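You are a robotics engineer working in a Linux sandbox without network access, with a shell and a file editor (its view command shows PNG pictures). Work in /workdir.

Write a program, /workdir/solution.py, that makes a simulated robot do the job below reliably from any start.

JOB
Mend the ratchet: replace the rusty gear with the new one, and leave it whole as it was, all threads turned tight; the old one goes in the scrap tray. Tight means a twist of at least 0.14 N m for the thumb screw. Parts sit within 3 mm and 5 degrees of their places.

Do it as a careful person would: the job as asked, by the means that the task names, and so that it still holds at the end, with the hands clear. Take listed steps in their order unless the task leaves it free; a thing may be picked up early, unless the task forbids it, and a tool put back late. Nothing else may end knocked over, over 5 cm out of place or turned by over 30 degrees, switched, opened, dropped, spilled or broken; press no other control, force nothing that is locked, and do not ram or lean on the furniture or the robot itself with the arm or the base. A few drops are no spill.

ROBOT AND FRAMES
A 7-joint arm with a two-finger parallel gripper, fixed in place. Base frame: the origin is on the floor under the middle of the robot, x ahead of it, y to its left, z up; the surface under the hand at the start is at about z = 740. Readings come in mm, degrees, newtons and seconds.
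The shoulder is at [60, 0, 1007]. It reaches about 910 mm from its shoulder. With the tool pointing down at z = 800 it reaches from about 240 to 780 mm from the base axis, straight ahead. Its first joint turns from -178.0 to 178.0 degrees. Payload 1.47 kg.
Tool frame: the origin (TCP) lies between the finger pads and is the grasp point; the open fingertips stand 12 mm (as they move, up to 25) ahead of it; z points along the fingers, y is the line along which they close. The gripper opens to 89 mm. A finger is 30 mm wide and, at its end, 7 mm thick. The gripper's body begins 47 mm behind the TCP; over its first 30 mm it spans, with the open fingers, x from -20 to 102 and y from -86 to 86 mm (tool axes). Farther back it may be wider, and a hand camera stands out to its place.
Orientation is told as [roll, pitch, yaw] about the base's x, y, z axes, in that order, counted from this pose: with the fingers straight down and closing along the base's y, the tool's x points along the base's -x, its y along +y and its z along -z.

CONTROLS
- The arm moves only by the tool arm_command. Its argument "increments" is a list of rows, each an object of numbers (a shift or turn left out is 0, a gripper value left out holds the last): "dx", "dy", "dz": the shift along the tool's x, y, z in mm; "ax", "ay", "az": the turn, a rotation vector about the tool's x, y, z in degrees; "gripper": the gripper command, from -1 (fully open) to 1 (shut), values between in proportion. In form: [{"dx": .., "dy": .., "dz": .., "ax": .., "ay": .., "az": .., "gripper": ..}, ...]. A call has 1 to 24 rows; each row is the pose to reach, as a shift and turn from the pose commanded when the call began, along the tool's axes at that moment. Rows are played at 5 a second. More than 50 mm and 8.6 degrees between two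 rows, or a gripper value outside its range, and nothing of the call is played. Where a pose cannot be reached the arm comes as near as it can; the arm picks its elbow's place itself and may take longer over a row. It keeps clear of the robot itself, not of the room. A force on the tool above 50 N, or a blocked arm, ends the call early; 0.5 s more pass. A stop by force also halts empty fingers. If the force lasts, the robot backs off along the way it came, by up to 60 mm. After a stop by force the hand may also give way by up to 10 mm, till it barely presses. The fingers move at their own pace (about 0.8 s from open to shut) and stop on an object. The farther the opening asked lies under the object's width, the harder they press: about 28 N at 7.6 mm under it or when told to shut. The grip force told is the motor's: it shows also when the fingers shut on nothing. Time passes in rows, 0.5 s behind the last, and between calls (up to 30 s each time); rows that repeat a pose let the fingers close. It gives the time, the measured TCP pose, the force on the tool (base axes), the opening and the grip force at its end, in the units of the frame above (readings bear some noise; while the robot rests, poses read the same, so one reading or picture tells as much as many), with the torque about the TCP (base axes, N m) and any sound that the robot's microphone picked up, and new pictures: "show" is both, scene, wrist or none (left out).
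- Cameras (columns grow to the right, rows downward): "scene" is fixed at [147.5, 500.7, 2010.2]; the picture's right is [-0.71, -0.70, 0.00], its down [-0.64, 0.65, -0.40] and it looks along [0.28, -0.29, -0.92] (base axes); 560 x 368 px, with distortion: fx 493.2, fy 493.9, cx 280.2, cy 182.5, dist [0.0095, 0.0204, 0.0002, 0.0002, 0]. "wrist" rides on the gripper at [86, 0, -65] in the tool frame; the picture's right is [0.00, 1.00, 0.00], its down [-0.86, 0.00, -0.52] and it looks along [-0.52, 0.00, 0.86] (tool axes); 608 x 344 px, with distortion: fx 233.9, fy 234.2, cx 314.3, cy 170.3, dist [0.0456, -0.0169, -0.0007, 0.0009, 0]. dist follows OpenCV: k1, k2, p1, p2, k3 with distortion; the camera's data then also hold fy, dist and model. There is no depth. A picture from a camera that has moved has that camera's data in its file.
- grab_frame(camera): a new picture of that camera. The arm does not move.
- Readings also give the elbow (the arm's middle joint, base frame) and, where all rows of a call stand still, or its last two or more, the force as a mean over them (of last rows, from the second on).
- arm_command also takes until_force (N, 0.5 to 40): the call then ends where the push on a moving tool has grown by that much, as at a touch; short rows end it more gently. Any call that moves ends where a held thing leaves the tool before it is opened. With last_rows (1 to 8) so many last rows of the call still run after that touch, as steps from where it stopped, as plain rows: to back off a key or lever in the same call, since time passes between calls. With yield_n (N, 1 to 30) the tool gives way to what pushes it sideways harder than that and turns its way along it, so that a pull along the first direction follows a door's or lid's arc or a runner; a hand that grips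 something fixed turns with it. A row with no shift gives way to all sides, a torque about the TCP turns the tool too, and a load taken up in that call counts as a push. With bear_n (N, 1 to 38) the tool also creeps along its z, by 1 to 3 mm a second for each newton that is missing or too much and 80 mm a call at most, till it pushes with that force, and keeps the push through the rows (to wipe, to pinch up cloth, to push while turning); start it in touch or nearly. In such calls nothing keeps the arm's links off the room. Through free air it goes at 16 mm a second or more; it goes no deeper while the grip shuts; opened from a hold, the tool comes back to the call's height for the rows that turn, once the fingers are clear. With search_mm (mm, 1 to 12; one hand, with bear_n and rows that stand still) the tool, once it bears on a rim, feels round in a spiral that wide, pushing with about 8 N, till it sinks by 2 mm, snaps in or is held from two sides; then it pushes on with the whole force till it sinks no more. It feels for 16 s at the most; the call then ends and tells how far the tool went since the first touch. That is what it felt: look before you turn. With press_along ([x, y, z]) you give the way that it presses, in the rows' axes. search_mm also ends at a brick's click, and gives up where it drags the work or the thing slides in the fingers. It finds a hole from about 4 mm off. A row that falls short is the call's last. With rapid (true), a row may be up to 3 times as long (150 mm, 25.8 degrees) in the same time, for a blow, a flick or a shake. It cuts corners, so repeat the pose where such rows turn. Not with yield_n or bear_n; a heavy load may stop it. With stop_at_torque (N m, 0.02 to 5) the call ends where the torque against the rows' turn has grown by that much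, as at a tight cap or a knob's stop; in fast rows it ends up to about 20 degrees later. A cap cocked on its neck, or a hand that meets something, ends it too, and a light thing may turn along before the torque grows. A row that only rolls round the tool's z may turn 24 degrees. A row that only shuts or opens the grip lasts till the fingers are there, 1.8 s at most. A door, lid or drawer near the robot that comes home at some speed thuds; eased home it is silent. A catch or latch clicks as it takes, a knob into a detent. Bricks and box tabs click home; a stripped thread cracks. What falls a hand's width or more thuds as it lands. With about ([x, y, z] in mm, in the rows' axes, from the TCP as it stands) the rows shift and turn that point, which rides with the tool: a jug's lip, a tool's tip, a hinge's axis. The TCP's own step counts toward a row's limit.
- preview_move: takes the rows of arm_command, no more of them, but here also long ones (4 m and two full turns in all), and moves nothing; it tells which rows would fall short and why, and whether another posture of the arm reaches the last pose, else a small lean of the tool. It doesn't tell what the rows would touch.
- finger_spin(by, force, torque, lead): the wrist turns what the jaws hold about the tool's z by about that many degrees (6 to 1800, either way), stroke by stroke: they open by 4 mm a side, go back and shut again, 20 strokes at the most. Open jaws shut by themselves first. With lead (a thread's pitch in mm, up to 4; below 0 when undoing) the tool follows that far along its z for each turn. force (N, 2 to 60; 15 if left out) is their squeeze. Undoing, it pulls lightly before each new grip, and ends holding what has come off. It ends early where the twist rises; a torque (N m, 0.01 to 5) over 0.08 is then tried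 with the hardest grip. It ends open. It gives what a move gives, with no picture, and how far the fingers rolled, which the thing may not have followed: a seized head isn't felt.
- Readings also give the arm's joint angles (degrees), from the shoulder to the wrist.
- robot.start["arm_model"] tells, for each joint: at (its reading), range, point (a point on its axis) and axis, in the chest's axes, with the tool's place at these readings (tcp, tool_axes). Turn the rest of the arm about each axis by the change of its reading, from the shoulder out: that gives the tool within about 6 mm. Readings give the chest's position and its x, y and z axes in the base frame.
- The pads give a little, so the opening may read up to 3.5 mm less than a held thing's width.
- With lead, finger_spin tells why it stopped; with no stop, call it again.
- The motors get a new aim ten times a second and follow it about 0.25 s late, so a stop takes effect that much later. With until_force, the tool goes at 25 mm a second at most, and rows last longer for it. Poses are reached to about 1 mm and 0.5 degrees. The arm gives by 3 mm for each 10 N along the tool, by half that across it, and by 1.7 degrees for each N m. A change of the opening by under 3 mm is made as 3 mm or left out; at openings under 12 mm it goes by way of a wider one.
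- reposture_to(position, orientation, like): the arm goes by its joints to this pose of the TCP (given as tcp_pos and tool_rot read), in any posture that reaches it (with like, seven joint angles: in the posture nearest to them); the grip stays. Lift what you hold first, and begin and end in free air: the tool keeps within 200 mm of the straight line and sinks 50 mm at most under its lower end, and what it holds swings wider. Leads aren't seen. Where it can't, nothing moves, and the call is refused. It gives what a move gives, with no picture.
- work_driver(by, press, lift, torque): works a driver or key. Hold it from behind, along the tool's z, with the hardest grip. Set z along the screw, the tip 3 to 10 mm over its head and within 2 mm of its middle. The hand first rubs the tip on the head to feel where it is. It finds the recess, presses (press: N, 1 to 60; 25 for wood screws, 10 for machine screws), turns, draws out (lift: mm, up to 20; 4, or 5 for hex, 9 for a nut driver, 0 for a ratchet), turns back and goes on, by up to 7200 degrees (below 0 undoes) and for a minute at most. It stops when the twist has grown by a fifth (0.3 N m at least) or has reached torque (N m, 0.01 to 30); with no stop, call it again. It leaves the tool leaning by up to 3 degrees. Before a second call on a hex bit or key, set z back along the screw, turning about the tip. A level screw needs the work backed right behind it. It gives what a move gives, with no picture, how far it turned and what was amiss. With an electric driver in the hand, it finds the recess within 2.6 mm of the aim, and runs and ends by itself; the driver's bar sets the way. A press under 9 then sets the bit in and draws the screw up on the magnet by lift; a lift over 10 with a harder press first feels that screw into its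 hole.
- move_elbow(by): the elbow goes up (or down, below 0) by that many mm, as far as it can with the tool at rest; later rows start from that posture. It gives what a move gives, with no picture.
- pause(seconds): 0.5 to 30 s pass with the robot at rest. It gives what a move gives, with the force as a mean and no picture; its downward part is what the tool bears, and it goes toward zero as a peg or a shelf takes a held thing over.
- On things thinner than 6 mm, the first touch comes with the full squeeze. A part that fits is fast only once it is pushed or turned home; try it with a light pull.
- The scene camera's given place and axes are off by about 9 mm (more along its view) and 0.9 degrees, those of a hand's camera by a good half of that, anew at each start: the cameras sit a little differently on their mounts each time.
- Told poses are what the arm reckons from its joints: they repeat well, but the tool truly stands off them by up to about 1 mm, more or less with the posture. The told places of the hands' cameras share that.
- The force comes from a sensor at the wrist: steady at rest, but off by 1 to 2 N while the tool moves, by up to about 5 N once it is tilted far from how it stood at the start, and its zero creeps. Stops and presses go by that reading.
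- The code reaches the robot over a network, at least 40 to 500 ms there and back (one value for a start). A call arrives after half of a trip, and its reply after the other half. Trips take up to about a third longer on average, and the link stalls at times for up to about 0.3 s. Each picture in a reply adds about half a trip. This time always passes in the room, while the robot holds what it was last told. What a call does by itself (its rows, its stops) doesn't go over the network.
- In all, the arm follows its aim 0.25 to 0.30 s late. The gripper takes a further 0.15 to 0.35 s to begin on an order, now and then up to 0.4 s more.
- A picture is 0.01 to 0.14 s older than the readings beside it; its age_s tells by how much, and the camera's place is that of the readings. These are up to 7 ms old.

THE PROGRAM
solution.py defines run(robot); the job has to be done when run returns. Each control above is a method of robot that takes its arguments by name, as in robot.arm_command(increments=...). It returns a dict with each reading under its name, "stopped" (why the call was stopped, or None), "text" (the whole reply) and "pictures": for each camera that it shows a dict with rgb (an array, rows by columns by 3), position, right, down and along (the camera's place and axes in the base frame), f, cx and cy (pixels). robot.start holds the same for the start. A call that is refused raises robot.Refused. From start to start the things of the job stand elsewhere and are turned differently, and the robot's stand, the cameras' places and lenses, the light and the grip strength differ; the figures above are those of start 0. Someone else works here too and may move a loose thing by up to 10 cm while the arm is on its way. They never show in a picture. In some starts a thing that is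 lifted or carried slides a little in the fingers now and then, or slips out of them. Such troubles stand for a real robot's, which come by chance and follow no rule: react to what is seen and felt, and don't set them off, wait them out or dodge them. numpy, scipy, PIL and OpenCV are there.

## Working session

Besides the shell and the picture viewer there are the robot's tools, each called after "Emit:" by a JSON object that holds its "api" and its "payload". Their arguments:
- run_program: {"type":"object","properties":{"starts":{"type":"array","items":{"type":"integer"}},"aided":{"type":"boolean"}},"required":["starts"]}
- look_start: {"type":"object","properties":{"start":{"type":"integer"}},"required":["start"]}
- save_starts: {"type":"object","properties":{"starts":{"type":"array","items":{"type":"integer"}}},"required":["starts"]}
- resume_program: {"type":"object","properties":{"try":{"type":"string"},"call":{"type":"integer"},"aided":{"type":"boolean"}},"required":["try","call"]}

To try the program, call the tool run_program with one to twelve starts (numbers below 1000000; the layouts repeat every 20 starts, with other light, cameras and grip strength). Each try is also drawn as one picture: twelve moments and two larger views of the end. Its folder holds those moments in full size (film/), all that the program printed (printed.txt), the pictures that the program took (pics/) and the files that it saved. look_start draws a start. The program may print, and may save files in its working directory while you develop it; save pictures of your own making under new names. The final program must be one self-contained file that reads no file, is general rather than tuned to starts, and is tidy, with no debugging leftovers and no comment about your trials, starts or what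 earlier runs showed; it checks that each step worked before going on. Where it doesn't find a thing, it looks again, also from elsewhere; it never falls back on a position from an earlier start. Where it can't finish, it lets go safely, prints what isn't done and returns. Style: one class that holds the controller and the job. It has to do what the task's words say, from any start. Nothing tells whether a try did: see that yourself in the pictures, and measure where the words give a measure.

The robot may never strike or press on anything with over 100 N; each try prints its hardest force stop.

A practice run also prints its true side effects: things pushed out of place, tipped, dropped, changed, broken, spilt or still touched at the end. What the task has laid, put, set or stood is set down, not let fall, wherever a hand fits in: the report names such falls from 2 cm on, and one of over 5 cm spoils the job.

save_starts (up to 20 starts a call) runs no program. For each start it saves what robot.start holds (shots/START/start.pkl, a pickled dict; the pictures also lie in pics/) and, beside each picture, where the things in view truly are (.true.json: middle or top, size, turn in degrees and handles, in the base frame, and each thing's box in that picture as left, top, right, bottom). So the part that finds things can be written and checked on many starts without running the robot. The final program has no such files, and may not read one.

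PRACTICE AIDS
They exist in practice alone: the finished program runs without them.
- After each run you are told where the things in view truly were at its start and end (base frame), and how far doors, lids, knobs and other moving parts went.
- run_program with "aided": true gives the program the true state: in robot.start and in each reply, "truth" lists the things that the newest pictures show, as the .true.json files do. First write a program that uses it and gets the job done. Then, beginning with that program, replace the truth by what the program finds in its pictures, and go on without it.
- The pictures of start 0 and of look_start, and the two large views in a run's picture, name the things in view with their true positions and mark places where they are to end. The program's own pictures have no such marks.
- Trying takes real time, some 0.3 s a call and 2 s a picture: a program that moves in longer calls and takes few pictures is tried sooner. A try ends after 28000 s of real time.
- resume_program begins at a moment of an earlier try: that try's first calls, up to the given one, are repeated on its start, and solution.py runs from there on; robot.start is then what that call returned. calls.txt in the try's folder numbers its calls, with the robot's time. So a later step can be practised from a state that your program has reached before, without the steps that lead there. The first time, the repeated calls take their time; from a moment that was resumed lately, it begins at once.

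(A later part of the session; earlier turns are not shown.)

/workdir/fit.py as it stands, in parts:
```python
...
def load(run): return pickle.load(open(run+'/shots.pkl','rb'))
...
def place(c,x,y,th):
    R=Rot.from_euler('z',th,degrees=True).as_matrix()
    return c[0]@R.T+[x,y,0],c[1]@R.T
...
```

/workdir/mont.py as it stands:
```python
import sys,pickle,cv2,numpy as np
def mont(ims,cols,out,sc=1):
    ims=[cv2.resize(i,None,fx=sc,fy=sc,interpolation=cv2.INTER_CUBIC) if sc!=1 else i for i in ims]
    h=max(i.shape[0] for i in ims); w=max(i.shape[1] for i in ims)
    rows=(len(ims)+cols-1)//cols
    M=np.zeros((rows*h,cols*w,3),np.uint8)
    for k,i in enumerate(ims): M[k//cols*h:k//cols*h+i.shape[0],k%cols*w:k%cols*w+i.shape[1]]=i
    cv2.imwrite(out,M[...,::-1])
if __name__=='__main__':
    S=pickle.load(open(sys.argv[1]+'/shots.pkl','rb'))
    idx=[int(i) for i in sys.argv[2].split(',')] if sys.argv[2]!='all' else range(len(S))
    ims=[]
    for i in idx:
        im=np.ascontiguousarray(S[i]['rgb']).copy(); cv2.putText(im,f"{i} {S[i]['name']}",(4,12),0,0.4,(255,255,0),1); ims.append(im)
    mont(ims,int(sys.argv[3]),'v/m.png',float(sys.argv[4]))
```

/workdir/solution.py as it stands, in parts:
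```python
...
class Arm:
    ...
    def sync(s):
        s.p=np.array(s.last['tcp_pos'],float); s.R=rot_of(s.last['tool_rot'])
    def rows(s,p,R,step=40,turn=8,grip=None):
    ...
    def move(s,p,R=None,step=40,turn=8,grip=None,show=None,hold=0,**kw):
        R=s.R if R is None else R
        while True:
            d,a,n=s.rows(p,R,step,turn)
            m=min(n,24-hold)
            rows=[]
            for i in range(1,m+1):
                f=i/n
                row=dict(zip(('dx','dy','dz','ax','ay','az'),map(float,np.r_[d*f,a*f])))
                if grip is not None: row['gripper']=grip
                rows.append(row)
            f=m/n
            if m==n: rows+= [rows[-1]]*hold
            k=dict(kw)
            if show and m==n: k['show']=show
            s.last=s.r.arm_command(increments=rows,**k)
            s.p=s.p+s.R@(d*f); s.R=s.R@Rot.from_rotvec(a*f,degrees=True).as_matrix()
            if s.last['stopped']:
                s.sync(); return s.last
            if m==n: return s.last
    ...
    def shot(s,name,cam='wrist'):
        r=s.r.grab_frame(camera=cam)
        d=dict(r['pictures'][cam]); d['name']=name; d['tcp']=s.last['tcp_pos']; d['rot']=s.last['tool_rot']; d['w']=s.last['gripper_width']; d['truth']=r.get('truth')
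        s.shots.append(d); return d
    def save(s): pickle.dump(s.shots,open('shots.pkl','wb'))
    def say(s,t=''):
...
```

View /workdir/v/m.png

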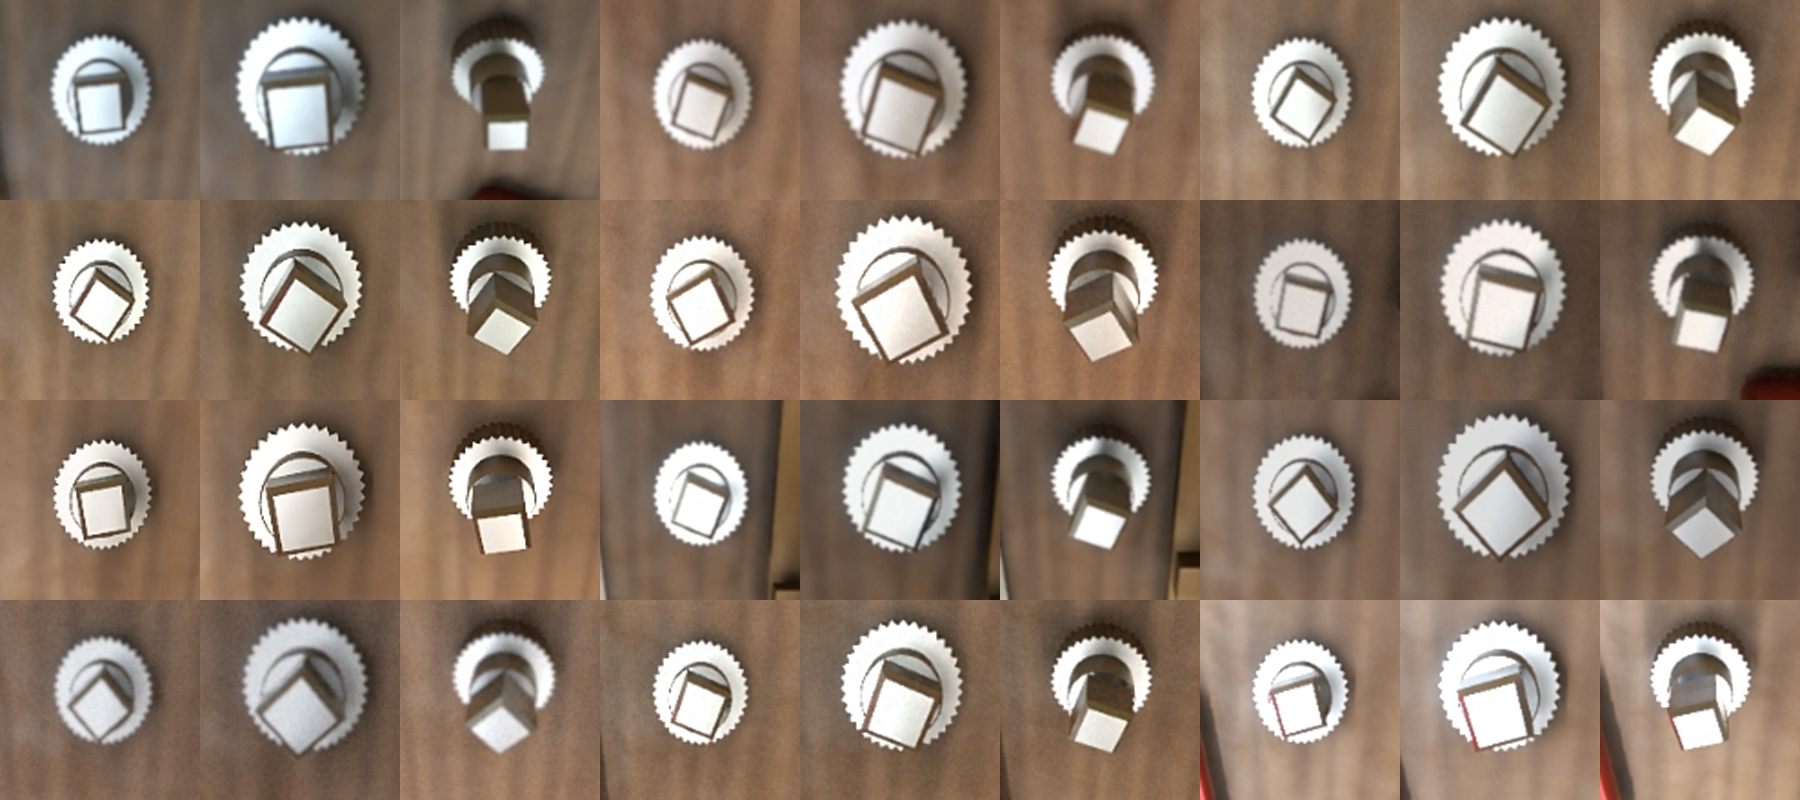

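```bash
cd /workdir; cat > p1_head.py <<'EOF'
"""Mends the ratchet: the rusty gear goes in the scrap tray, the new one takes its place.

Lengths are in mm and angles in degrees. A pose on the bench is (x, y, turn). The ratchet's
own frame has its origin on the gear's axis and its x along the handle.
"""
from types import SimpleNamespace

import cv2
import numpy as np
from scipy.optimize import least_squares
from scipy.spatial.transform import Rotation

# The hand.
FULL_OPENING = 88.8
TIP_REACH = ((0, 21, 29, 40, 60, 88.8), (24.4, 25.2, 25.1, 24.2, 21.1, 12.4))  # by opening
FINGERS_DOWN = np.diag([-1.0, 1.0, -1.0])
MOUNT_SPREAD = np.array([8, 8, 12, 1, 1, 1.0])  # how far the hand camera may sit off its place

# The parts. Heights count from the bench, or from the part's foot where it can be moved.
BENCH_Z = 740.0
BODY_TOP, POCKET_FLOOR = 38.0, 19.0
SCREW_PLACES = (52.0, -42.0)
SCREW_LENGTH, SCREW_HEAD, SCREW_SEAT, PITCH = 40.0, 21.0, 31.0, 1.0
PLATE, BOSS_TOP, BOSS = 5.0, 14.6, 39.0
WHEEL_TOP, GEAR_TOP, DRIVE = 18.0, 55.0, 19.0
HOLDER_AT, HOLDER_TOP, HOLDER_HOLES = (195.0, -115.0), 20.0, (30.0, -30.0)
TRAY_FLOOR = 4.0

# Rough colours, for the sketches that the parts are searched by.
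BENCH, WOOD, DARK_WOOD = (125, 92, 70), (175, 132, 75), (95, 68, 38)
RED, DARK_RED, BRASS, DARK_BRASS = (185, 60, 58), (115, 28, 28), (200, 155, 45), (105, 70, 15)
STEEL, DARK_STEEL, BLACKENED = (205, 203, 200), (85, 70, 55), (72, 73, 80)
RUST, DARK_RUST, HOLE = (125, 75, 55), (65, 40, 30), (30, 22, 15)


# ---------------------------------------------------------------- geometry

def wrap(angle, period=360.0):
    return (angle + period / 2) % period - period / 2


def turned(angle):
    c, s = np.cos(np.radians(angle)), np.sin(np.radians(angle))
    return np.array([[c, -s], [s, c]])


def placed(pose, points):
    """Where points given in a part's own frame lie on the bench."""
    return np.asarray(points, float) @ turned(pose[2]).T + pose[:2]


def within(pose, points):
    """Points on the bench, in a part's own frame."""
    return (np.asarray(points, float) - pose[:2]) @ turned(pose[2])


def bearing(vector):
    return np.degrees(np.arctan2(vector[1], vector[0]))


def tool_axes(yaw, lean=(0, 0, 0)):
    """The tool pointing down at this yaw, then leant by a rotation vector in the base's axes."""
    upright = Rotation.from_euler("z", yaw, degrees=True)
    return (Rotation.from_rotvec(lean, degrees=True) * upright).as_matrix() @ FINGERS_DOWN


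def tip_reach(opening):
    return float(np.interp(opening, *TIP_REACH))


def disc(x, y, radius, count=24):
    a = np.arange(count) * 2 * np.pi / count
    return np.c_[x + radius * np.cos(a), y + radius * np.sin(a)]


def box(x0, x1, y0, y1):
    return np.array([[x0, y0], [x1, y0], [x1, y1], [x0, y1]], float)


def hull(*shapes):
    points = np.vstack(shapes)
    return points[cv2.convexHull(points.astype(np.float32), returnPoints=False).ravel()]


def rim(shape, height, count, contrast=0):
    """Points along an anticlockwise outline: rows of x, y, height, outward normal and contrast.

    The contrast is 1 where the inside is the brighter, -1 where it is the darker, else 0.
    """
    ring = np.vstack([shape, shape[:1]])
    sides = np.diff(ring, axis=0)
    lengths = np.linalg.norm(sides, axis=1)
    ends = np.r_[0, np.cumsum(lengths)]
    along = (np.arange(count) + 0.5) / count * ends[-1]
    side = np.searchsorted(ends, along) - 1
    way = sides[side] / lengths[side, None]
    points = ring[side] + way * (along - ends[side])[:, None]
    return np.c_[points, np.full(count, height), way[:, 1], -way[:, 0], np.full(count, contrast)]


def placed_rim(edges, pose, foot):
    return np.c_[placed(pose, edges[:, :2]), edges[:, 2] + foot,
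                 edges[:, 3:5] @ turned(pose[2]).T, edges[:, 5]]


def raised(sketch, by):
    return [(shape, low + by, high + by, side, top) for shape, low, high, side, top in sketch]


# ---------------------------------------------------------------- models of the parts
# A sketch is a list of prisms (outline, bottom, top, side colour, top colour), drawn in order.

PLATE_SHAPE = hull(disc(-42, 0, 11.1, 72), disc(0, 0, 32.9, 72), disc(52, 0, 15.6, 72))

COVER_SKETCH = [(PLATE_SHAPE, 0, PLATE, HOLE, BLACKENED),
                (disc(0, 0, BOSS / 2), PLATE, BOSS_TOP, HOLE, BLACKENED),
                (disc(0, 0, 14.8), BOSS_TOP, BOSS_TOP, DARK_STEEL, DARK_STEEL)]
HEAD_SKETCH = ([(box(-75, 110, -50, 50), 0, 12, DARK_WOOD, WOOD),
                (PLATE_SHAPE, 12, BODY_TOP, DARK_WOOD, DARK_WOOD)]
               + raised(COVER_SKETCH, BODY_TOP)
               + [(box(-9.5, 9.5, -9.5, 9.5), 53, 73, DARK_RUST, RUST)]
               + [(disc(x, 0, 10), 59, 71, DARK_BRASS, BRASS) for x in SCREW_PLACES])
RATCHET_SKETCH = ([(box(-75, 415, -50, 50), 0, 12, DARK_WOOD, WOOD),
                   (box(65, 280, -10, 10), 25, 30, DARK_STEEL, STEEL),
                   (box(280, 400, -13, 13), 20, 34, DARK_RED, RED)] + HEAD_SKETCH[1:])
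HOLDER_SKETCH = ([(box(-50, 50, -16, 16), 0, HOLDER_TOP, DARK_WOOD, WOOD),
                  (disc(0, 0, 3.5), HOLDER_TOP, HOLDER_TOP, STEEL, STEEL)]
                 + [(disc(x, 0, 3.8), HOLDER_TOP, HOLDER_TOP, HOLE, HOLE) for x in HOLDER_HOLES])
GEAR_SKETCH = [(disc(0, 0, 21), 0, WHEEL_TOP, DARK_STEEL, STEEL),
               (disc(0, 0, 13.5), WHEEL_TOP, 34, DARK_STEEL, STEEL),
               (box(-9.5, 9.5, -9.5, 9.5), 34, 53, DARK_STEEL, DARK_STEEL),
               (box(-8, 8, -8, 8), GEAR_TOP, GEAR_TOP, STEEL, STEEL)]
TRAY_SKETCH = [(box(-70, 70, -55, 55), 0, 25, DARK_RED, DARK_RED),
               (box(-60, 60, -45, 45), 12, 12, RED, RED)]

HOLDER_EDGES = np.vstack([rim(box(-49.8, 49.8, -15.9, 15.9), HOLDER_TOP, 80, 1)]
                         + [rim(disc(x, 0, 3.85), HOLDER_TOP, 12, -1) for x in HOLDER_HOLES])
COVER_EDGES = np.vstack([rim(PLATE_SHAPE, PLATE, 110), rim(disc(0, 0, 19.45, 72), BOSS_TOP, 30),
                         rim(disc(0, 0, 14.8, 72), BOSS_TOP, 30)])
HEAD_EDGES = np.vstack([placed_rim(COVER_EDGES, (0, 0, 0), BODY_TOP)]
                       + [rim(disc(x, 0, 9.6, 60), SCREW_SEAT + SCREW_LENGTH, 30)
                          for x in SCREW_PLACES])
GEAR_EDGES = np.vstack([rim(disc(0, 0, 21, 72), WHEEL_TOP, 60, 1),
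                        rim(box(-8, 8, -8, 8), GEAR_TOP, 32, 1)])


# ---------------------------------------------------------------- pictures

def make_view(picture):
    """A picture with its camera's told place; `free` marks the pixels that show the bench."""
    left, _, right = np.linalg.svd(np.array([picture[k] for k in ("right", "down", "along")]).T)
    rgb = np.ascontiguousarray(picture["rgb"], np.uint8)
    view = SimpleNamespace(
        rgb=rgb, smooth=cv2.GaussianBlur(rgb.astype(np.float32), (0, 0), 0.7),
        free=np.ones(rgb.shape[:2], np.uint8),
        told_place=np.array(picture["position"], float), told_axes=left @ right,
        focal=np.array([picture["f"], picture.get("fy", picture["f"])]),
        centre=np.array([picture["cx"], picture["cy"]]),
        lens=np.array(picture.get("dist", np.zeros(5)), float))
    return mounted(view, np.zeros(6))


def mounted(view, mount):
    """Corrects the view's camera by a shift and a turn in its own axes."""
    view.place = view.told_place + view.told_axes @ mount[:3]
    view.axes = view.told_axes @ Rotation.from_rotvec(mount[3:], degrees=True).as_matrix()
    return view


def project(view, points):
    """Pixels of points in the base frame; far outside the picture for those out of view."""
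    local = (np.asarray(points, float) - view.place) @ view.axes
    depth = np.maximum(local[..., 2], 1.0)
    x, y = local[..., 0] / depth, local[..., 1] / depth
    square = x * x + y * y
    k1, k2, p1, p2, k3 = view.lens
    r = np.minimum(square, 2.6)
    gain = 1 + r * (k1 + r * (k2 + r * k3))
    bent = np.stack([x * gain + 2 * p1 * x * y + p2 * (square + 2 * x * x),
                     y * gain + 2 * p2 * x * y + p1 * (square + 2 * y * y)], -1)
    return np.where(local[..., 2:] > 1, np.clip(bent, -9, 9), 9) * view.focal + view.centre


def at_height(points, z):
    points = np.asarray(points, float)
    return np.concatenate([points, np.full(points.shape[:-1] + (1,), z)], -1)


def sample(image, pixels, how=cv2.INTER_LINEAR):
    pixels = pixels.astype(np.float32)
    return cv2.remap(image, pixels[..., 0], pixels[..., 1], how)


def plan_view(view, pose, low, high, grain, z):
    """The picture laid flat on the level z, over a rectangle in a pose's frame, and what is seen."""
    grid = np.stack(np.meshgrid(*(np.arange(a, b, grain) + grain / 2 for a, b in zip(low, high))), -1)
    pixels = project(view, at_height(placed(pose, grid), z))
    return sample(view.rgb, pixels), sample(view.free, pixels, cv2.INTER_NEAREST) > 0


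def shades(rgb):
    """Lightness and two colour channels, weighed so that shadows count for less."""
    return cv2.cvtColor(rgb, cv2.COLOR_RGB2LAB).astype(np.float32) * np.float32([0.4, 1, 1])


def draw_sketch(sketch, eye, level, grain, margin):
    """The sketch as seen from an eye in its own frame, laid flat on a level, and its corner."""
    def flat(shape, height):
        return eye[:2] + (shape - eye[:2]) * (eye[2] - level) / (eye[2] - height)

    faces = []
    for shape, low, high, side, top in sketch:
        faces += [(hull(flat(shape, low), flat(shape, high)), side), (flat(shape, high), top)]
    points = np.vstack([face for face, _ in faces])
    corner = points.min(0) - margin
    size = np.ceil((points.max(0) + margin - corner) / grain).astype(int)
    image = np.full((size[1] * 3, size[0] * 3, 3), BENCH, np.uint8)
    for face, colour in faces:
        cv2.fillPoly(image, [np.round((face - corner) / grain * 3 - 0.5).astype(np.int32)], colour)
    image = cv2.resize(image, tuple(size), interpolation=cv2.INTER_AREA)
    return cv2.GaussianBlur(image, (0, 0), 0.8), corner


def match(view, sketch, foot, centre, half, grain, turns):
    """The best likeness to the sketch within `half` of a place, and the pose that has it."""
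    level = np.median([prism[2] for prism in sketch])
    best = (-1.0, np.r_[centre[:2], 0.0])
    for turn in turns:
        frame = np.r_[centre[:2], turn]
        eye = np.r_[within(frame, view.place[:2]), view.place[2] - foot]
        drawing, corner = draw_sketch(sketch, eye, level, grain, 4 + 3 * grain)
        far = corner + np.array(drawing.shape[1::-1]) * grain
        image, seen = plan_view(view, frame, corner - half, far + half, grain, foot + level)
        if seen.sum() < drawing.size / 8:
            continue
        image[~seen] = np.median(image[seen], axis=0)
        scores = cv2.matchTemplate(shades(image), shades(drawing), cv2.TM_CCOEFF_NORMED)
        _, score, _, where = cv2.minMaxLoc(scores)
        if score > best[0]:
            best = (score, np.r_[placed(frame, np.array(where) * grain - half), turn])
    return best


def search(view, sketch, foot, centre, half, grain, turns, tile):
    """Matches tile by tile over a wide square; gives (likeness, pose) pairs, the best first."""
    steps = np.arange(-half + tile, half + tile, 2 * tile)
    tiles = [centre[:2] + np.array([x, y]) for x in steps for y in steps]
    found = [match(view, sketch, foot, at, 1.15 * tile, grain, turns) for at in tiles]
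    return sorted(found, key=lambda pair: -pair[0])


def find_edges(view, edges, reach):
    """For each model point the nearby edge in the picture: pixel, normal, in view, found."""
    points, normals, contrast = edges[:, :3], at_height(edges[:, 3:5], 0), edges[:, 5]
    pixels = project(view, points)
    along = project(view, points + 0.3 * np.cross([0, 0, 1], normals)) - pixels
    along /= np.linalg.norm(along, axis=1, keepdims=True) + 1e-9
    across = np.c_[-along[:, 1], along[:, 0]]
    across *= np.sign(((project(view, points + 0.3 * normals) - pixels) * across).sum(1))[:, None]
    steps = np.arange(-reach - 1, reach + 1.01, 0.5)
    lines = pixels[:, None] + steps[:, None] * across[:, None]
    visible = sample(view.free, lines, cv2.INTER_NEAREST).all(1)
    profile = sum(sample(view.smooth, lines + k * along[:, None], cv2.INTER_CUBIC)
                  for k in (-1, 0, 1)) / 3
    change = profile[:, 2:] - profile[:, :-2]
    strength = np.linalg.norm(change, axis=2)
    steps = steps[1:-1]
    peak = np.zeros(strength.shape, bool)
    peak[:, 1:-1] = (strength[:, 1:-1] >= strength[:, 2:]) & (strength[:, 1:-1] >= strength[:, :-2])
    peak &= contrast[:, None] * change.sum(2) <= 0
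    merit = strength * peak * np.exp(-0.5 * (steps / reach) ** 2)
    best = np.clip(merit.argmax(1), 1, len(steps) - 2)
    before, top, after = (strength[np.arange(len(best)), best + k] for k in (-1, 0, 1))
    fine = np.clip(0.25 * (before - after) / np.minimum(before - 2 * top + after, -1e-6), -0.5, 0.5)
    found = visible & (merit.max(1) > 4)
    return pixels + (steps[best] + fine)[:, None] * across, across, visible, found


def fit_edges(scene, guess, spread, reaches=(5, 3, 2)):
    """Adjusts unknowns till the models lie on the pictures' edges.

    scene(unknowns) gives (view, edges) pairs. Returns the unknowns and, for each pair, the
    share of the model's visible points that have an edge within a pixel.
    """
    guess = unknowns = np.array(guess, float)
    for reach in reaches:
        marks = [find_edges(view, edges, reach) for view, edges in scene(unknowns)]

        def gaps(x):
            return [((project(view, edges[:, :3]) - pixels) * across).sum(1)[found]
                    for (view, edges), (pixels, across, _, found) in zip(scene(x), marks)]

        def misfit(step):
            x = unknowns + step
            return np.concatenate(gaps(x) + [(x - guess) / spread])

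        unknowns = unknowns + least_squares(misfit, np.zeros(len(guess)), loss="cauchy",
                                            f_scale=reach / 4, max_nfev=25).x
    shares = [(np.abs(gap) < 1).sum() / max(visible.sum(), len(visible) / 3)
              for gap, (_, _, visible, _) in zip(gaps(unknowns), marks)]
    return unknowns, shares


def fit_pose(views, edges, foot, guess, spread=(8, 8, 8), reaches=(5, 3, 2)):
    """The pose of one part that stands on a known level, and how well its edges agree."""
    pose, shares = fit_edges(lambda x: [(view, placed_rim(edges, x, foot)) for view in views],
                             guess, np.array(spread, float), reaches)
    return pose, float(np.mean(shares))


EOF
cat > t1.py <<'EOF'
from p1_head import *
import pickle,json,time,glob
np.set_printoptions(precision=1,suppress=True,linewidth=200)
for s in range(20):
    d=pickle.load(open(f'shots/{s}/start.pkl','rb'))
    t=json.load(open(f'shots/{s}/pics/000_scene.true.json'))['things']
    g=[x for x in t if x['name']=='rusty gear'][0]; tp=np.r_[g['centre'][:2],g['yaw']]
    out=f'{s} '
    for c in ('scene','wrist'):
        t0=time.time(); v=make_view(d['pictures'][c])
        F=search(v,RATCHET_SKETCH,740,np.array([400,0.]),750,6,np.arange(0,360,6),250)
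        oth=[f for f in F if np.linalg.norm(f[1][:2]-tp[:2])>60]
        e=F[0][1]-tp; e[2]=wrap(e[2])
        out+=f'| {c} {F[0][0]:.2f} {e} other {oth[0][0]:.2f} {time.time()-t0:.1f}s '
    print(out)
EOF
python3 t1.py
```

```text
0 | scene 0.36 [-693.2 -149.4   42. ] other 0.36 2.5s | wrist 0.59 [ -7.5 -16.5   0. ] other 0.40 2.3s 
1 | scene 0.44 [-3.5 -0.5  0. ] other 0.36 2.4s | wrist 0.39 [268.4 627.  -66. ] other 0.39 2.1s 
2 | scene 0.42 [-21.5  13.5   0. ] other 0.40 2.3s | wrist 0.55 [-9.5  7.5  0. ] other 0.39 2.0s 
3 | scene 0.32 [-136.5 -499.1 -120. ] other 0.32 2.2s | wrist 0.58 [-19.5  -0.5   0. ] other 0.39 2.0s 
4 | scene 0.52 [-1.5  5.5  0. ] other 0.31 2.0s | wrist 0.47 [-25.5  -0.5   0. ] other 0.38 2.2s 
5 | scene 0.57 [-3.5  5.5  0. ] other 0.32 2.1s | wrist 0.37 [14.5 -0.5  0. ] other 0.37 2.1s 
6 | scene 0.43 [  4.5 -16.5   0. ] other 0.37 2.3s | wrist 0.61 [-19.5  -4.5   0. ] other 0.38 2.1s 
7 | scene 0.45 [161.5 661.5 -90. ] other 0.45 2.5s | wrist 0.57 [-13.5  -6.5   0. ] other 0.37 2.3s 
8 | scene 0.60 [  4.5 -10.5   0. ] other 0.36 2.3s | wrist 0.56 [16.5 -4.5  0. ] other 0.39 2.1s 
9 | scene 0.56 [10.5  5.5  0. ] other 0.33 2.2s | wrist 0.48 [-19.5  -6.5   0. ] other 0.36 2.5s 
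10 | scene 0.40 [155.5 679.5 -90. ] other 0.40 2.6s | wrist 0.53 [-13.5  -0.5   0. ] other 0.41 2.3s 
11 | scene 0.59 [-1.5  3.5  0. ] other 0.35 2.5s | wrist 0.45 [100.5 623.8 -96. ] other 0.45 2.4s 
12 | scene 0.58 [-5.5  9.5  0. ] other 0.33 2.5s | wrist 0.50 [-7.5  3.5  0. ] other 0.41 2.3s 
13 | scene 0.53 [-1.5 -6.5  0. ] other 0.40 2.6s | wrist 0.44 [353.5 119.5 -90. ] other 0.44 2.2s 
14 | scene 0.53 [ 2.5 25.5  0. ] other 0.37 2.3s | wrist 0.41 [-21.5   7.5   0. ] other 0.37 2.1s 
15 | scene 0.63 [ 4.5 -6.5  0. ] other 0.35 2.5s | wrist 0.45 [-546.5  108.5 -180. ] other 0.45 2.4s 
16 | scene 0.37 [ -7.5 -18.5   0. ] other 0.33 2.2s | wrist 0.50 [-19.5  -0.5   0. ] other 0.48 2.1s 
17 | scene 0.58 [18.5 -0.5  0. ] other 0.36 2.1s | wrist 0.41 [-13.5  -0.5   0. ] other 0.39 2.1s 
18 | scene 0.39 [-573.1 -271.3 -126. ] other 0.39 2.6s | wrist 0.50 [-13.5 -12.5   0. ] other 0.39 2.1s 
19 | scene 0.51 [25.2  0.5 -3. ] other 0.35 2.3s | wrist 0.43 [542.4 130.9 -87. ] other 0.43 2.2s 
```

```bash
cd /workdir; cat > t2.py <<'EOF'
from p1_head import *
from mont import mont
import pickle,json
ims=[]
for s,c in ((8,'scene'),(11,'scene'),(9,'wrist'),(6,'wrist')):
    d=pickle.load(open(f'shots/{s}/start.pkl','rb'))
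    t=json.load(open(f'shots/{s}/pics/000_scene.true.json'))['things']
    g=[x for x in t if x['name']=='rusty gear'][0]; tp=np.r_[g['centre'][:2],g['yaw']]
    v=make_view(d['pictures'][c])
    sc,p=match(v,RATCHET_SKETCH,740,tp,30,2,[tp[2]-1,tp[2],tp[2]+1]); print(sc)
    eye=np.r_[within(p,v.place[:2]),v.place[2]-740]
    dr,co=draw_sketch(RATCHET_SKETCH,eye,40,0.7,25)
    im,_=plan_view(v,p,co,co+np.array(dr.shape[1::-1])*.7,.7,780)
    ims+=[im,dr]
mont(ims,2,'v/m.png')
EOF
python3 t2.py
```

```text
0.6307792067527771
0.6547877788543701
0.6590173244476318
0.746801495552063
```

View /workdir/v/m.png

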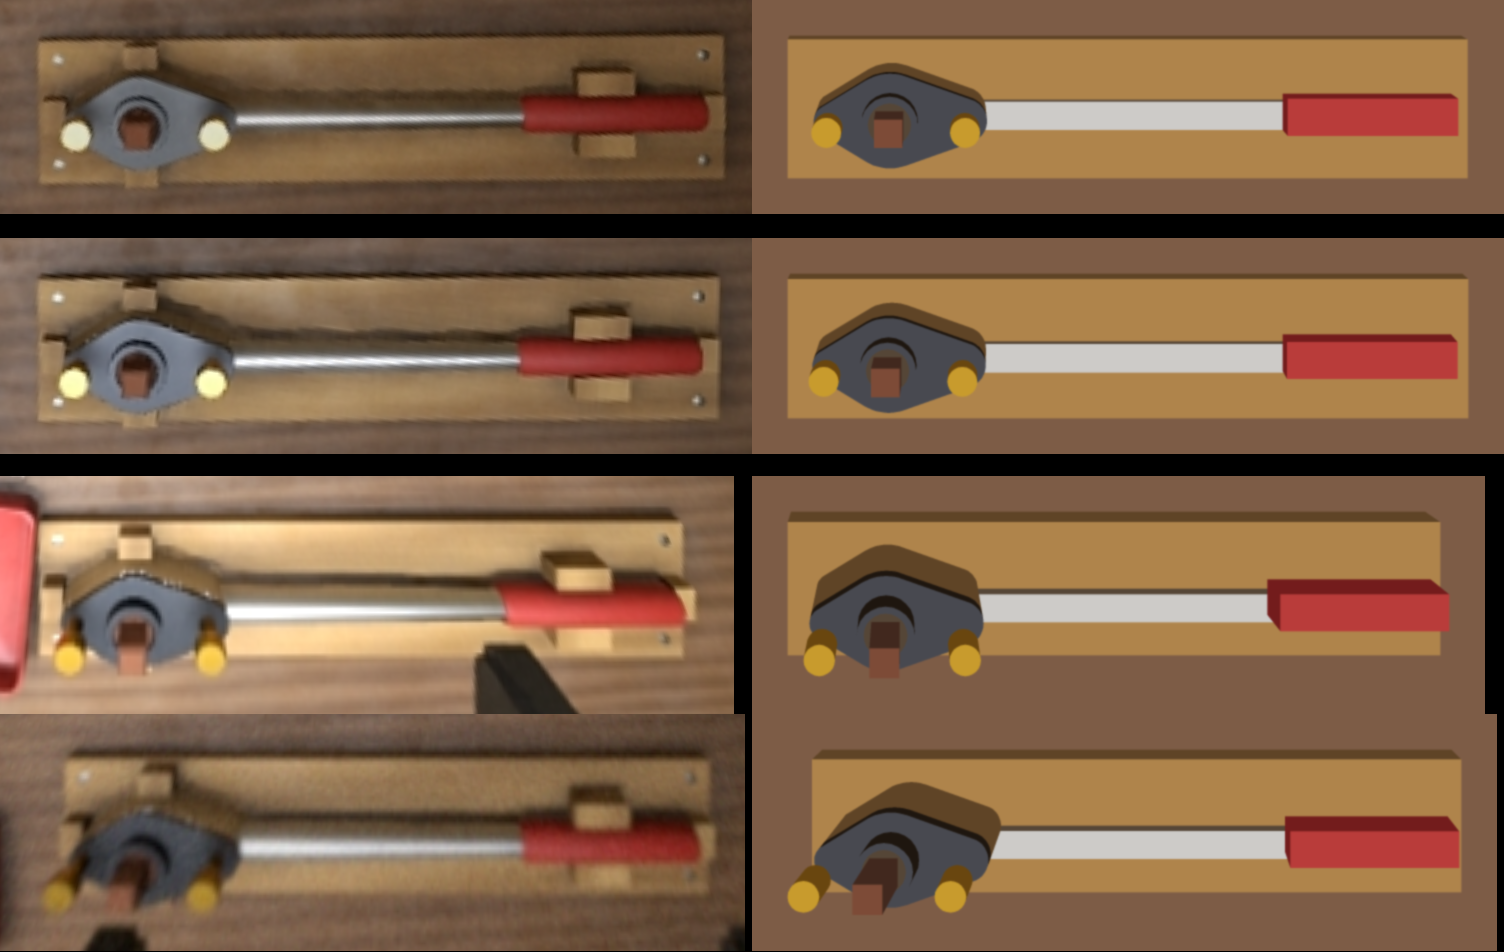

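```bash
cd /workdir; python3 - <<'EOF'
s=open('p1_head.py').read()
s=s.replace("BENCH, WOOD, DARK_WOOD = (125, 92, 70), (175, 132, 75), (95, 68, 38)","BENCH, WOOD, DARK_WOOD = (118, 90, 68), (158, 122, 74), (100, 76, 46)")
s=s.replace("(185, 60, 58), (115, 28, 28), (200, 155, 45)","(175, 55, 52), (115, 32, 30), (205, 170, 70)").replace("(72, 73, 80)","(84, 82, 86)")
s=s.replace("""(box(65, 280, -10, 10), 25, 30, DARK_STEEL, STEEL),
                   (box(280, 400, -13, 13), 20, 34, DARK_RED, RED)]""","""(box(65, 280, -11, 11), 25, 25, BLACKENED, BLACKENED),
                   (box(65, 280, -5, 5), 32, 32, STEEL, STEEL),
                   (box(280, 398, -13, 13), 26, 30, DARK_RED, RED)]""")
s=s.replace('''def project(view, points):''','''def hide_fingers(view, tcp, axes, opening):
    """Marks the pixels that the hand's own fingers cover."""
    view.free[:] = 1
    near, tip = opening / 2 - 1.5, tip_reach(opening) + 1.5
    for side in (-1, 1):
        corners = [(x, side * y, z) for x in (-17, 17)
                   for y, z in ((near, tip), (near + 11, tip), (near, -25), (near + 30, -25))]
        pixels = project(view, tcp + np.array(corners) @ axes.T)
        cv2.fillConvexPoly(view.free, np.round(hull(pixels)).astype(np.int32), 0)
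    view.free[int(project(view, tcp + axes @ (17, 0, -22))[1]):] = 0
    return view


def hide_white(view, size):
    """Marks wide white areas, such as the arm and the leaflet, as not showing the bench."""
    lab = cv2.cvtColor(view.smooth.astype(np.uint8), cv2.COLOR_RGB2LAB).astype(float)
    white = (np.hypot(lab[..., 1] - 128, lab[..., 2] - 128) < 0.09 * lab[..., 0]) & (lab[..., 0] > 110)
    white = cv2.morphologyEx(white.astype(np.uint8), cv2.MORPH_OPEN, np.ones((size, size), np.uint8))
    view.free[cv2.dilate(white, np.ones((5, 5), np.uint8)) > 0] = 0
    return view


def project(view, points):''')
open('p1_head.py','w').write(s)
EOF
cat > t1.py <<'EOF'
from p1_head import *
import pickle,json,time,glob
np.set_printoptions(precision=0,suppress=True,linewidth=200)
for s in range(20):
    d=pickle.load(open(f'shots/{s}/start.pkl','rb'))
    t=json.load(open(f'shots/{s}/pics/000_scene.true.json'))['things']
    g=[x for x in t if x['name']=='rusty gear'][0]; tp=np.r_[g['centre'][:2],g['yaw']]
    out=f'{s} '
    for c in ('scene','wrist'):
        t0=time.time(); v=make_view(d['pictures'][c])
        if c=='wrist': hide_fingers(v,np.array(d['tcp_pos']),tool_axes(0),88.8)
        hide_white(v,15)
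        F=search(v,RATCHET_SKETCH,740,np.array([400,0.]),750,6,np.arange(2.5,360,5),250)
        F=sorted([match(v,RATCHET_SKETCH,740,p,24,3,p[2]+np.arange(-4,4.1,1)) for _,p in F[:5]],key=lambda f:-f[0])
        oth=[f for f in F if np.linalg.norm(f[1][:2]-tp[:2])>60]
        e=F[0][1]-tp; e[2]=wrap(e[2])
        out+=f'| {c} {F[0][0]:.2f} {e} other {oth[0][0]:.2f} {time.time()-t0:.1f}s '
    print(out)
EOF
python3 t1.py
```

```text
0 | scene 0.65 [31.  0.  0.] other 0.28 3.1s | wrist 0.69 [ 4. -9.  0.] other 0.26 2.9s 
1 | scene 0.77 [-3.  2.  0.] other 0.29 3.0s | wrist 0.68 [-12.  -0.  -0.] other 0.40 2.6s 
2 | scene 0.70 [-19.  12.   0.] other 0.34 3.1s | wrist 0.66 [5. 7. 0.] other 0.22 2.6s 
3 | scene 0.51 [-7. 14. -0.] other 0.31 2.8s | wrist 0.75 [-9. -7. -0.] other 0.26 2.7s 
4 | scene 0.72 [5. 6. 0.] other 0.42 2.6s | wrist 0.67 [-13.  -1.   0.] other 0.41 2.9s 
5 | scene 0.71 [-7.  4.  0.] other 0.39 2.6s | wrist 0.61 [-1. -2. -0.] other 0.28 2.7s 
6 | scene 0.71 [  9. -18.  -0.] other 0.39 3.0s | wrist 0.74 [-7. -7.  0.] other 0.27 2.7s 
7 | scene 0.55 [12.  1. -0.] other 0.32 3.1s | wrist 0.73 [-3. -3.  0.] other 0.27 2.8s 
8 | scene 0.72 [  0. -11.  -0.] other 0.42 2.8s | wrist 0.70 [-0. -8.  0.] other 0.28 2.7s 
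9 | scene 0.69 [17.  0. -0.] other 0.40 2.5s | wrist 0.68 [-7. -7.  0.] other 0.27 2.7s 
10 | scene 0.50 [12.  6. -0.] other 0.35 3.2s | wrist 0.72 [-3. -0.  0.] other 0.22 2.8s 
11 | scene 0.71 [ 4.  4. -0.] other 0.40 2.9s | wrist 0.53 [1. 1. 2.] other 0.29 2.9s 
12 | scene 0.71 [-7.  9. -2.] other 0.42 3.1s | wrist 0.64 [4. 1. 0.] other 0.40 2.9s 
13 | scene 0.72 [ 6. -9. -0.] other 0.39 2.9s | wrist 0.60 [-0. -6. -0.] other 0.22 2.7s 
14 | scene 0.73 [ 5. 22. -0.] other 0.28 2.9s | wrist 0.67 [-2. -2. -0.] other 0.30 2.8s 
15 | scene 0.76 [ 1. -4. -0.] other 0.37 2.9s | wrist 0.30 [-517.  137.  178.] other 0.30 2.6s 
16 | scene 0.64 [ -1. -23.  -0.] other 0.36 2.6s | wrist 0.69 [-6. -1. -0.] other 0.28 2.4s 
17 | scene 0.69 [15.  4. -0.] other 0.40 2.4s | wrist 0.60 [ 7.  1. -0.] other 0.36 2.6s 
18 | scene 0.49 [-8.  6.  2.] other 0.31 3.0s | wrist 0.69 [-0. -3.  0.] other 0.36 2.6s 
19 | scene 0.69 [21.  2. -0.] other 0.30 3.0s | wrist 0.42 [-9. 16.  0.] other 0.31 3.1s 
```

```bash
cd /workdir; cat > p2_ctrl.py <<'EOF'
# ---------------------------------------------------------------- the robot and its job

class RatchetMender:
    def __init__(self, robot):
        self.robot = robot
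        self.mount = np.zeros(6)
        self.bench = BENCH_Z
        self.ratchet = self.holder = self.gear = self.tray = self.cover = None
        self.read(robot.start, resync=True)

    # ------------------------------------------------------------ moving

    def read(self, reply, resync=False):
        """Takes in a reply. The aim, the pose last commanded, is only known through readings."""
        self.now = reply
        self.tcp = np.array(reply["tcp_pos"], float)
        self.axes = Rotation.from_euler("xyz", reply["tool_rot"], degrees=True).as_matrix() @ FINGERS_DOWN
        self.opening = reply["gripper_width"]
        if resync:
            self.aim, self.aim_axes = self.tcp, self.axes
        return reply

    @property
    def yaw(self):
        return bearing(-self.aim_axes[:, 0])

    def wrist_after(self, swing, place):
        """The last joint's angle after a swing in yaw and a move to a place."""
        return self.now["joint angles"][6] - swing + wrap(bearing(place) - bearing(self.tcp))

    def move(self, place=None, yaw=None, lean=(0, 0, 0), opening=None, step=35, rest=0, **stops):
        """Moves in a straight line, turning the way the wrist allows. True if stopped on the way."""
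        start, yaw0 = self.aim, self.yaw
        place = start if place is None else np.array(place, float)
        lean0 = Rotation.from_matrix(self.aim_axes @ tool_axes(yaw0).T).as_rotvec(degrees=True)
        swing = 0.0 if yaw is None else wrap(yaw - yaw0)
        if abs(swing) > 3:
            swing = min((swing - 360, swing, swing + 360), key=lambda s: abs(self.wrist_after(s, place)))
        count = int(max(np.linalg.norm(place - start) / step,
                        np.hypot(swing, np.linalg.norm(lean - lean0)) / 8)) + 1
        poses = [(start + f * (place - start), tool_axes(yaw0 + f * swing, lean0 + f * (lean - lean0)))
                 for f in np.r_[np.arange(1, count + 1) / count, np.ones(rest)]]
        for first in range(0, len(poses), 20):
            if self.play(poses[first:first + 20], opening, **stops):
                return True
        return False

    def play(self, poses, opening=None, **stops):
        """Sends poses as one call. True if it was stopped; raises if the arm fell short."""
        rows = []
        for place, axes in poses:
            shift = self.aim_axes.T @ (place - self.aim)
            turn = Rotation.from_matrix(self.aim_axes.T @ axes).as_rotvec(degrees=True)
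            rows.append(dict(zip(("dx", "dy", "dz", "ax", "ay", "az"), map(float, np.r_[shift, turn]))))
            if opening is not None:
                rows[-1]["gripper"] = float(np.clip(1 - 2 * opening / FULL_OPENING, -1, 1))
        reply = self.read(self.robot.arm_command(increments=rows, **stops), resync=True)
        if reply["stopped"] or "bear_n" in stops:
            return bool(reply["stopped"])
        place, axes = poses[-1]
        turn_left = Rotation.from_matrix(axes @ self.axes.T).as_rotvec(degrees=True)
        if np.linalg.norm(place - self.tcp) > 6 or np.linalg.norm(turn_left) > 3:
            raise RuntimeError("the arm can't reach a pose that the job needs")
        self.aim = (place + self.tcp) / 2
        self.aim_axes = Rotation.from_rotvec(turn_left / 2, degrees=True).as_matrix() @ self.axes
        return False

    def settle(self, place, yaw=None, lean=(0, 0, 0), opening=None, step=35):
        """Moves through free air, then corrects till the readings agree with the goal."""
        yaw = self.yaw if yaw is None else yaw
        for _ in range(4):
            if self.move(place, yaw, lean, opening, step, rest=1):
                return True
            askew = Rotation.from_matrix(tool_axes(yaw, lean) @ self.axes.T).magnitude()
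            if np.linalg.norm(self.tcp[:2] - place[:2]) < 0.4 and np.degrees(askew) < 0.3:
                break
        return False

    def grip(self, opening):
        """Moves only the fingers, and waits for them."""
        self.play([(self.aim, self.aim_axes)], opening)

    def over(self, place, height):
        """The point at a height above the bench, over a place."""
        return np.r_[place[:2], self.bench + height]

    def rise(self, height, **options):
        """Goes straight up, if the tool is lower than this above the bench."""
        return self.aim[2] < self.bench + height - 1 and self.move(self.over(self.aim, height), **options)

    def travel(self, place, height, yaw=None, opening=None, clear=115):
        """Goes with an empty hand to a point, staying above everything on the bench on the way."""
        clear = max(clear, height)
        self.rise(clear)
        self.move(self.over(place, clear), yaw, opening=opening, rest=int(clear == height))
        if height < clear:
            self.move(self.over(place, height), yaw, rest=1)

    def along(self, quarter=1):
        """The yaw that puts the camera on the handle's side (1), behind (2) or on the head's (3)."""
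        return self.ratchet[2] + 90 + 90 * quarter

    # ------------------------------------------------------------ looking

    def look(self):
        view = mounted(make_view(self.robot.grab_frame(camera="wrist")["pictures"]["wrist"]), self.mount)
        return hide_fingers(view, self.tcp, self.axes, self.opening)

    def look_at(self, place, height, yaw, back=0.0, opening=FULL_OPENING):
        """A picture from over a place, with the fingers `back` mm past it so the camera is nearer."""
        self.travel(place[:2] + turned(yaw) @ (back, 0), height, yaw, opening)
        return self.look()

    def stand_over(self, direction, yaw):
        """Takes up the elbow-up posture, high over the near side of the bench."""
        place = self.over(turned(direction) @ (430, 0), 310)
        self.rise(260)
        like = [direction, -10, 0, 115, 0, 75, wrap(180 - yaw + direction)]
        try:
            self.read(self.robot.reposture_to(position=list(place), orientation=[0, 0, wrap(yaw)],
                                              like=like), resync=True)
        except self.robot.Refused:
            self.move(place, yaw)
        self.grip(FULL_OPENING)

    def ratchet_in(self, views):
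        """The ratchet's rough pose in the clearest of some pictures, or None."""
        found = []
        for view in views:
            hide_white(view, 15)
            rough = search(view, RATCHET_SKETCH, self.bench, np.array([400.0, 0]), 750, 6,
                           np.arange(0, 360, 5), 250)
            found += [match(view, RATCHET_SKETCH, self.bench, pose, 24, 3, pose[2] + np.arange(-4, 5))
                      for _, pose in rough[:5]]
        score, pose = max(found, key=lambda pair: pair[0])
        return pose if score > 0.5 else None

    def find_ratchet(self):
        pictures = self.robot.start["pictures"]
        self.ratchet = self.ratchet_in([make_view(pictures["scene"]), hide_fingers(
            make_view(pictures["wrist"]), self.tcp, self.axes, self.opening)])
        for direction in (0, -40, 40, -80, 80):
            if self.ratchet is None:
                self.stand_over(direction, direction + 15)
                scene = make_view(self.robot.grab_frame(camera="scene")["pictures"]["scene"])
                self.ratchet = self.ratchet_in([scene, self.look()])
        if self.ratchet is None:
            raise RuntimeError("the ratchet is nowhere in sight")
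        self.stand_over(bearing(placed(self.ratchet, (60, 0))), self.along())
        view = self.look_at(placed(self.ratchet, (190, -70)), 290, self.along())
        score, self.ratchet = match(view, HEAD_SKETCH, self.bench, self.ratchet, 60, 2,
                                    self.ratchet[2] + np.arange(-6, 7, 2))
        sure, self.holder = match(view, HOLDER_SKETCH, self.bench, placed(self.ratchet, HOLDER_AT),
                                  70, 2, self.ratchet[2] + np.arange(-8, 9, 2))
        self.say('find', score, sure, self.ratchet, self.holder)
        if min(score, sure) < 0.4:
            raise RuntimeError("the ratchet's head and the screw holder can't be made out")

    def measure(self):
        """Finds the holder, the ratchet and the hand camera's true mount from views all round."""
        holder_views, head_views = [], []
        for quarter, shift, height in ((1, (-20, 25), 100), (2, (45, -20), 100), (3, (20, 25), 100)):
            holder_views.append(self.look_at(placed(self.holder, shift), height, self.along(quarter)))
        for quarter, shift, height in ((3, (45, -25), 135), (2, (-10, -15), 120), (1, (-25, -25), 135)):
            head_views.append(self.look_at(placed(self.ratchet, shift), height, self.along(quarter)))
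        parts = ((holder_views, HOLDER_SKETCH, HOLDER_EDGES, slice(0, 3)),
                 (head_views, HEAD_SKETCH, HEAD_EDGES, slice(3, 6)))
        guess = np.r_[self.holder, self.ratchet, self.mount]
        spread = np.r_[np.full(6, 20.0), MOUNT_SPREAD]
        marks = []
        for views, sketch, edges, part in parts:
            for view in views:
                score, pose = match(view, sketch, self.bench, guess[part], 36, 1.2,
                                    guess[part][2] + np.arange(-8, 9, 2))
                self.say('  match', score, pose)
                if score > 0.4:
                    points = placed_rim(edges[::10], pose, self.bench)[:, :3]
                    marks.append((view, edges[::10], part, project(view, points)))

        def misfit(x):
            return np.concatenate([(x - guess) / spread] + [
                (project(mounted(view, x[6:]), placed_rim(edges, x[part], self.bench)[:, :3])
                 - pixels).ravel() / 10 for view, edges, part, pixels in marks])

        def scene(x):
            return [(mounted(view, x[6:]), placed_rim(edges, x[part], self.bench))
                    for views, _, edges, part in parts for view in views]

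        rough = least_squares(misfit, guess, loss="soft_l1").x
        x, shares = fit_edges(scene, rough, spread, (10, 7, 5, 3, 2))
        self.say('measure', rough, x, np.array(shares))
        if np.median(shares) < 0.6:
            raise RuntimeError("the views of the ratchet don't agree")
        self.holder, self.ratchet, self.mount = x[:3], x[3:6], x[6:]
        self.feel_bench()
        x, _ = fit_edges(scene, np.r_[x[:6], self.mount], spread)
        self.holder, self.ratchet, self.mount = x[:3], x[3:6], x[6:]
        self.say('measured', x, self.bench)

    def feel_bench(self):
        """Touches the holder's top. Views from above can't tell its height from the camera's."""
        place, level = placed(self.holder, (30, 0)), HOLDER_TOP + tip_reach(0)
        self.travel(place, level + 22, self.along(), opening=0)
        if not self.move(self.over(place, level - 20), step=2.5, until_force=3):
            raise RuntimeError("the holder isn't where it was seen")
        higher = self.tcp[2] - level - self.bench
        self.bench += higher
        self.move(self.over(place, level + 20))
        self.mount[:3] += higher * self.look().told_axes[2]

EOF
cat > dev.py <<'EOF'

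import pickle, time
np.set_printoptions(precision=2, suppress=True, linewidth=220)
LOG = open('log.txt', 'w')
class Spy:
    def __init__(s, robot):
        s.r = robot; s.start = robot.start; s.Refused = robot.Refused; s.n = 0; s.truth = {}
    def __getattr__(s, name):
        f = getattr(s.r, name)
        def call(**k):
            t0 = time.time(); r = f(**k); s.n += 1
            if r.get('truth'):
                seen = {}
                for t in r['truth']:
                    if 'centre' in t: seen.setdefault(t['name'], []).append((t['centre'], t.get('yaw'), t.get('tilt')))
                s.truth.update(seen)
            if 'tcp_pos' in r:
                a = {x: y for x, y in k.items() if x != 'increments'}
                extra = [l for l in r['text'].split('\n') if not l.startswith(('time_s', 'tcp_pos', 'tool_rot', 'wrist_', 'gripper_', 'joint', 'elbow', 'chest'))]
                print(f"    #{s.n} {name} {len(k.get('increments', []))} {a} t{r['time_s']} {r['tcp_pos']} {r['tool_rot']} F{r['wrist_force']} T{r['wrist_torque'][2]} w{r['gripper_width']}/{r['gripper_force']} j{r['joint angles'][2]},{r['joint angles'][6]} ({time.time()-t0:.0f}s)", *extra, file=LOG, flush=True)
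            return r
        return call
class Dev(RatchetMender):
    shots = []
    def say(self, *a):
        print(f"[{self.robot.n}]", *[round(x, 2) if isinstance(x, float) else x for x in a], file=LOG, flush=True)
    def tr(self, *names):
        for n in names: self.say('TRUTH', n, self.robot.truth.get(n))
    def look(self, name=''):
        r = self.robot.grab_frame(camera="wrist"); d = dict(r['pictures']['wrist'])
        d.update(name=f"{self.robot.n} {name}", tcp=self.tcp, axes=self.axes, w=self.opening, mount=self.mount.copy(), bench=self.bench, truth=r.get('truth'), ratchet=self.ratchet)
        self.shots.append(d)
        view = mounted(make_view(d), self.mount)
        return hide_fingers(view, self.tcp, self.axes, self.opening)
    def state(self):
        self.say('STATE', {k: (np.round(v, 3).tolist() if isinstance(v, (np.ndarray, np.floating)) else v) for k, v in vars(self).items() if k not in ('robot', 'now', 'tcp', 'axes', 'opening', 'aim', 'aim_axes')})
    def restore(self, d):
        for k, v in d.items(): setattr(self, k, np.array(v) if isinstance(v, list) and v and isinstance(v[0], float) else v)
def run(robot):
    m = Dev(Spy(robot))
    try:
        experiment(m)
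    except Exception as e:
        import traceback; traceback.print_exc(file=LOG); print('FAILED', repr(e))
    finally:
        m.state(); pickle.dump(m.shots, open('shots.pkl', 'wb')); LOG.flush()
EOF
cat > x.py <<'EOF'
def experiment(m):
    m.find_ratchet(); m.measure(); m.look(); m.tr('rusty gear','new gear')
    for u,v,h in ((20,-60,340),(-120,-60,300)):
        m.look_at(placed(m.ratchet,(u,v)),h,m.along())
EOF
cat p1_head.py p2_ctrl.py dev.py x.py > solution.py
```

```text
(no output)
```

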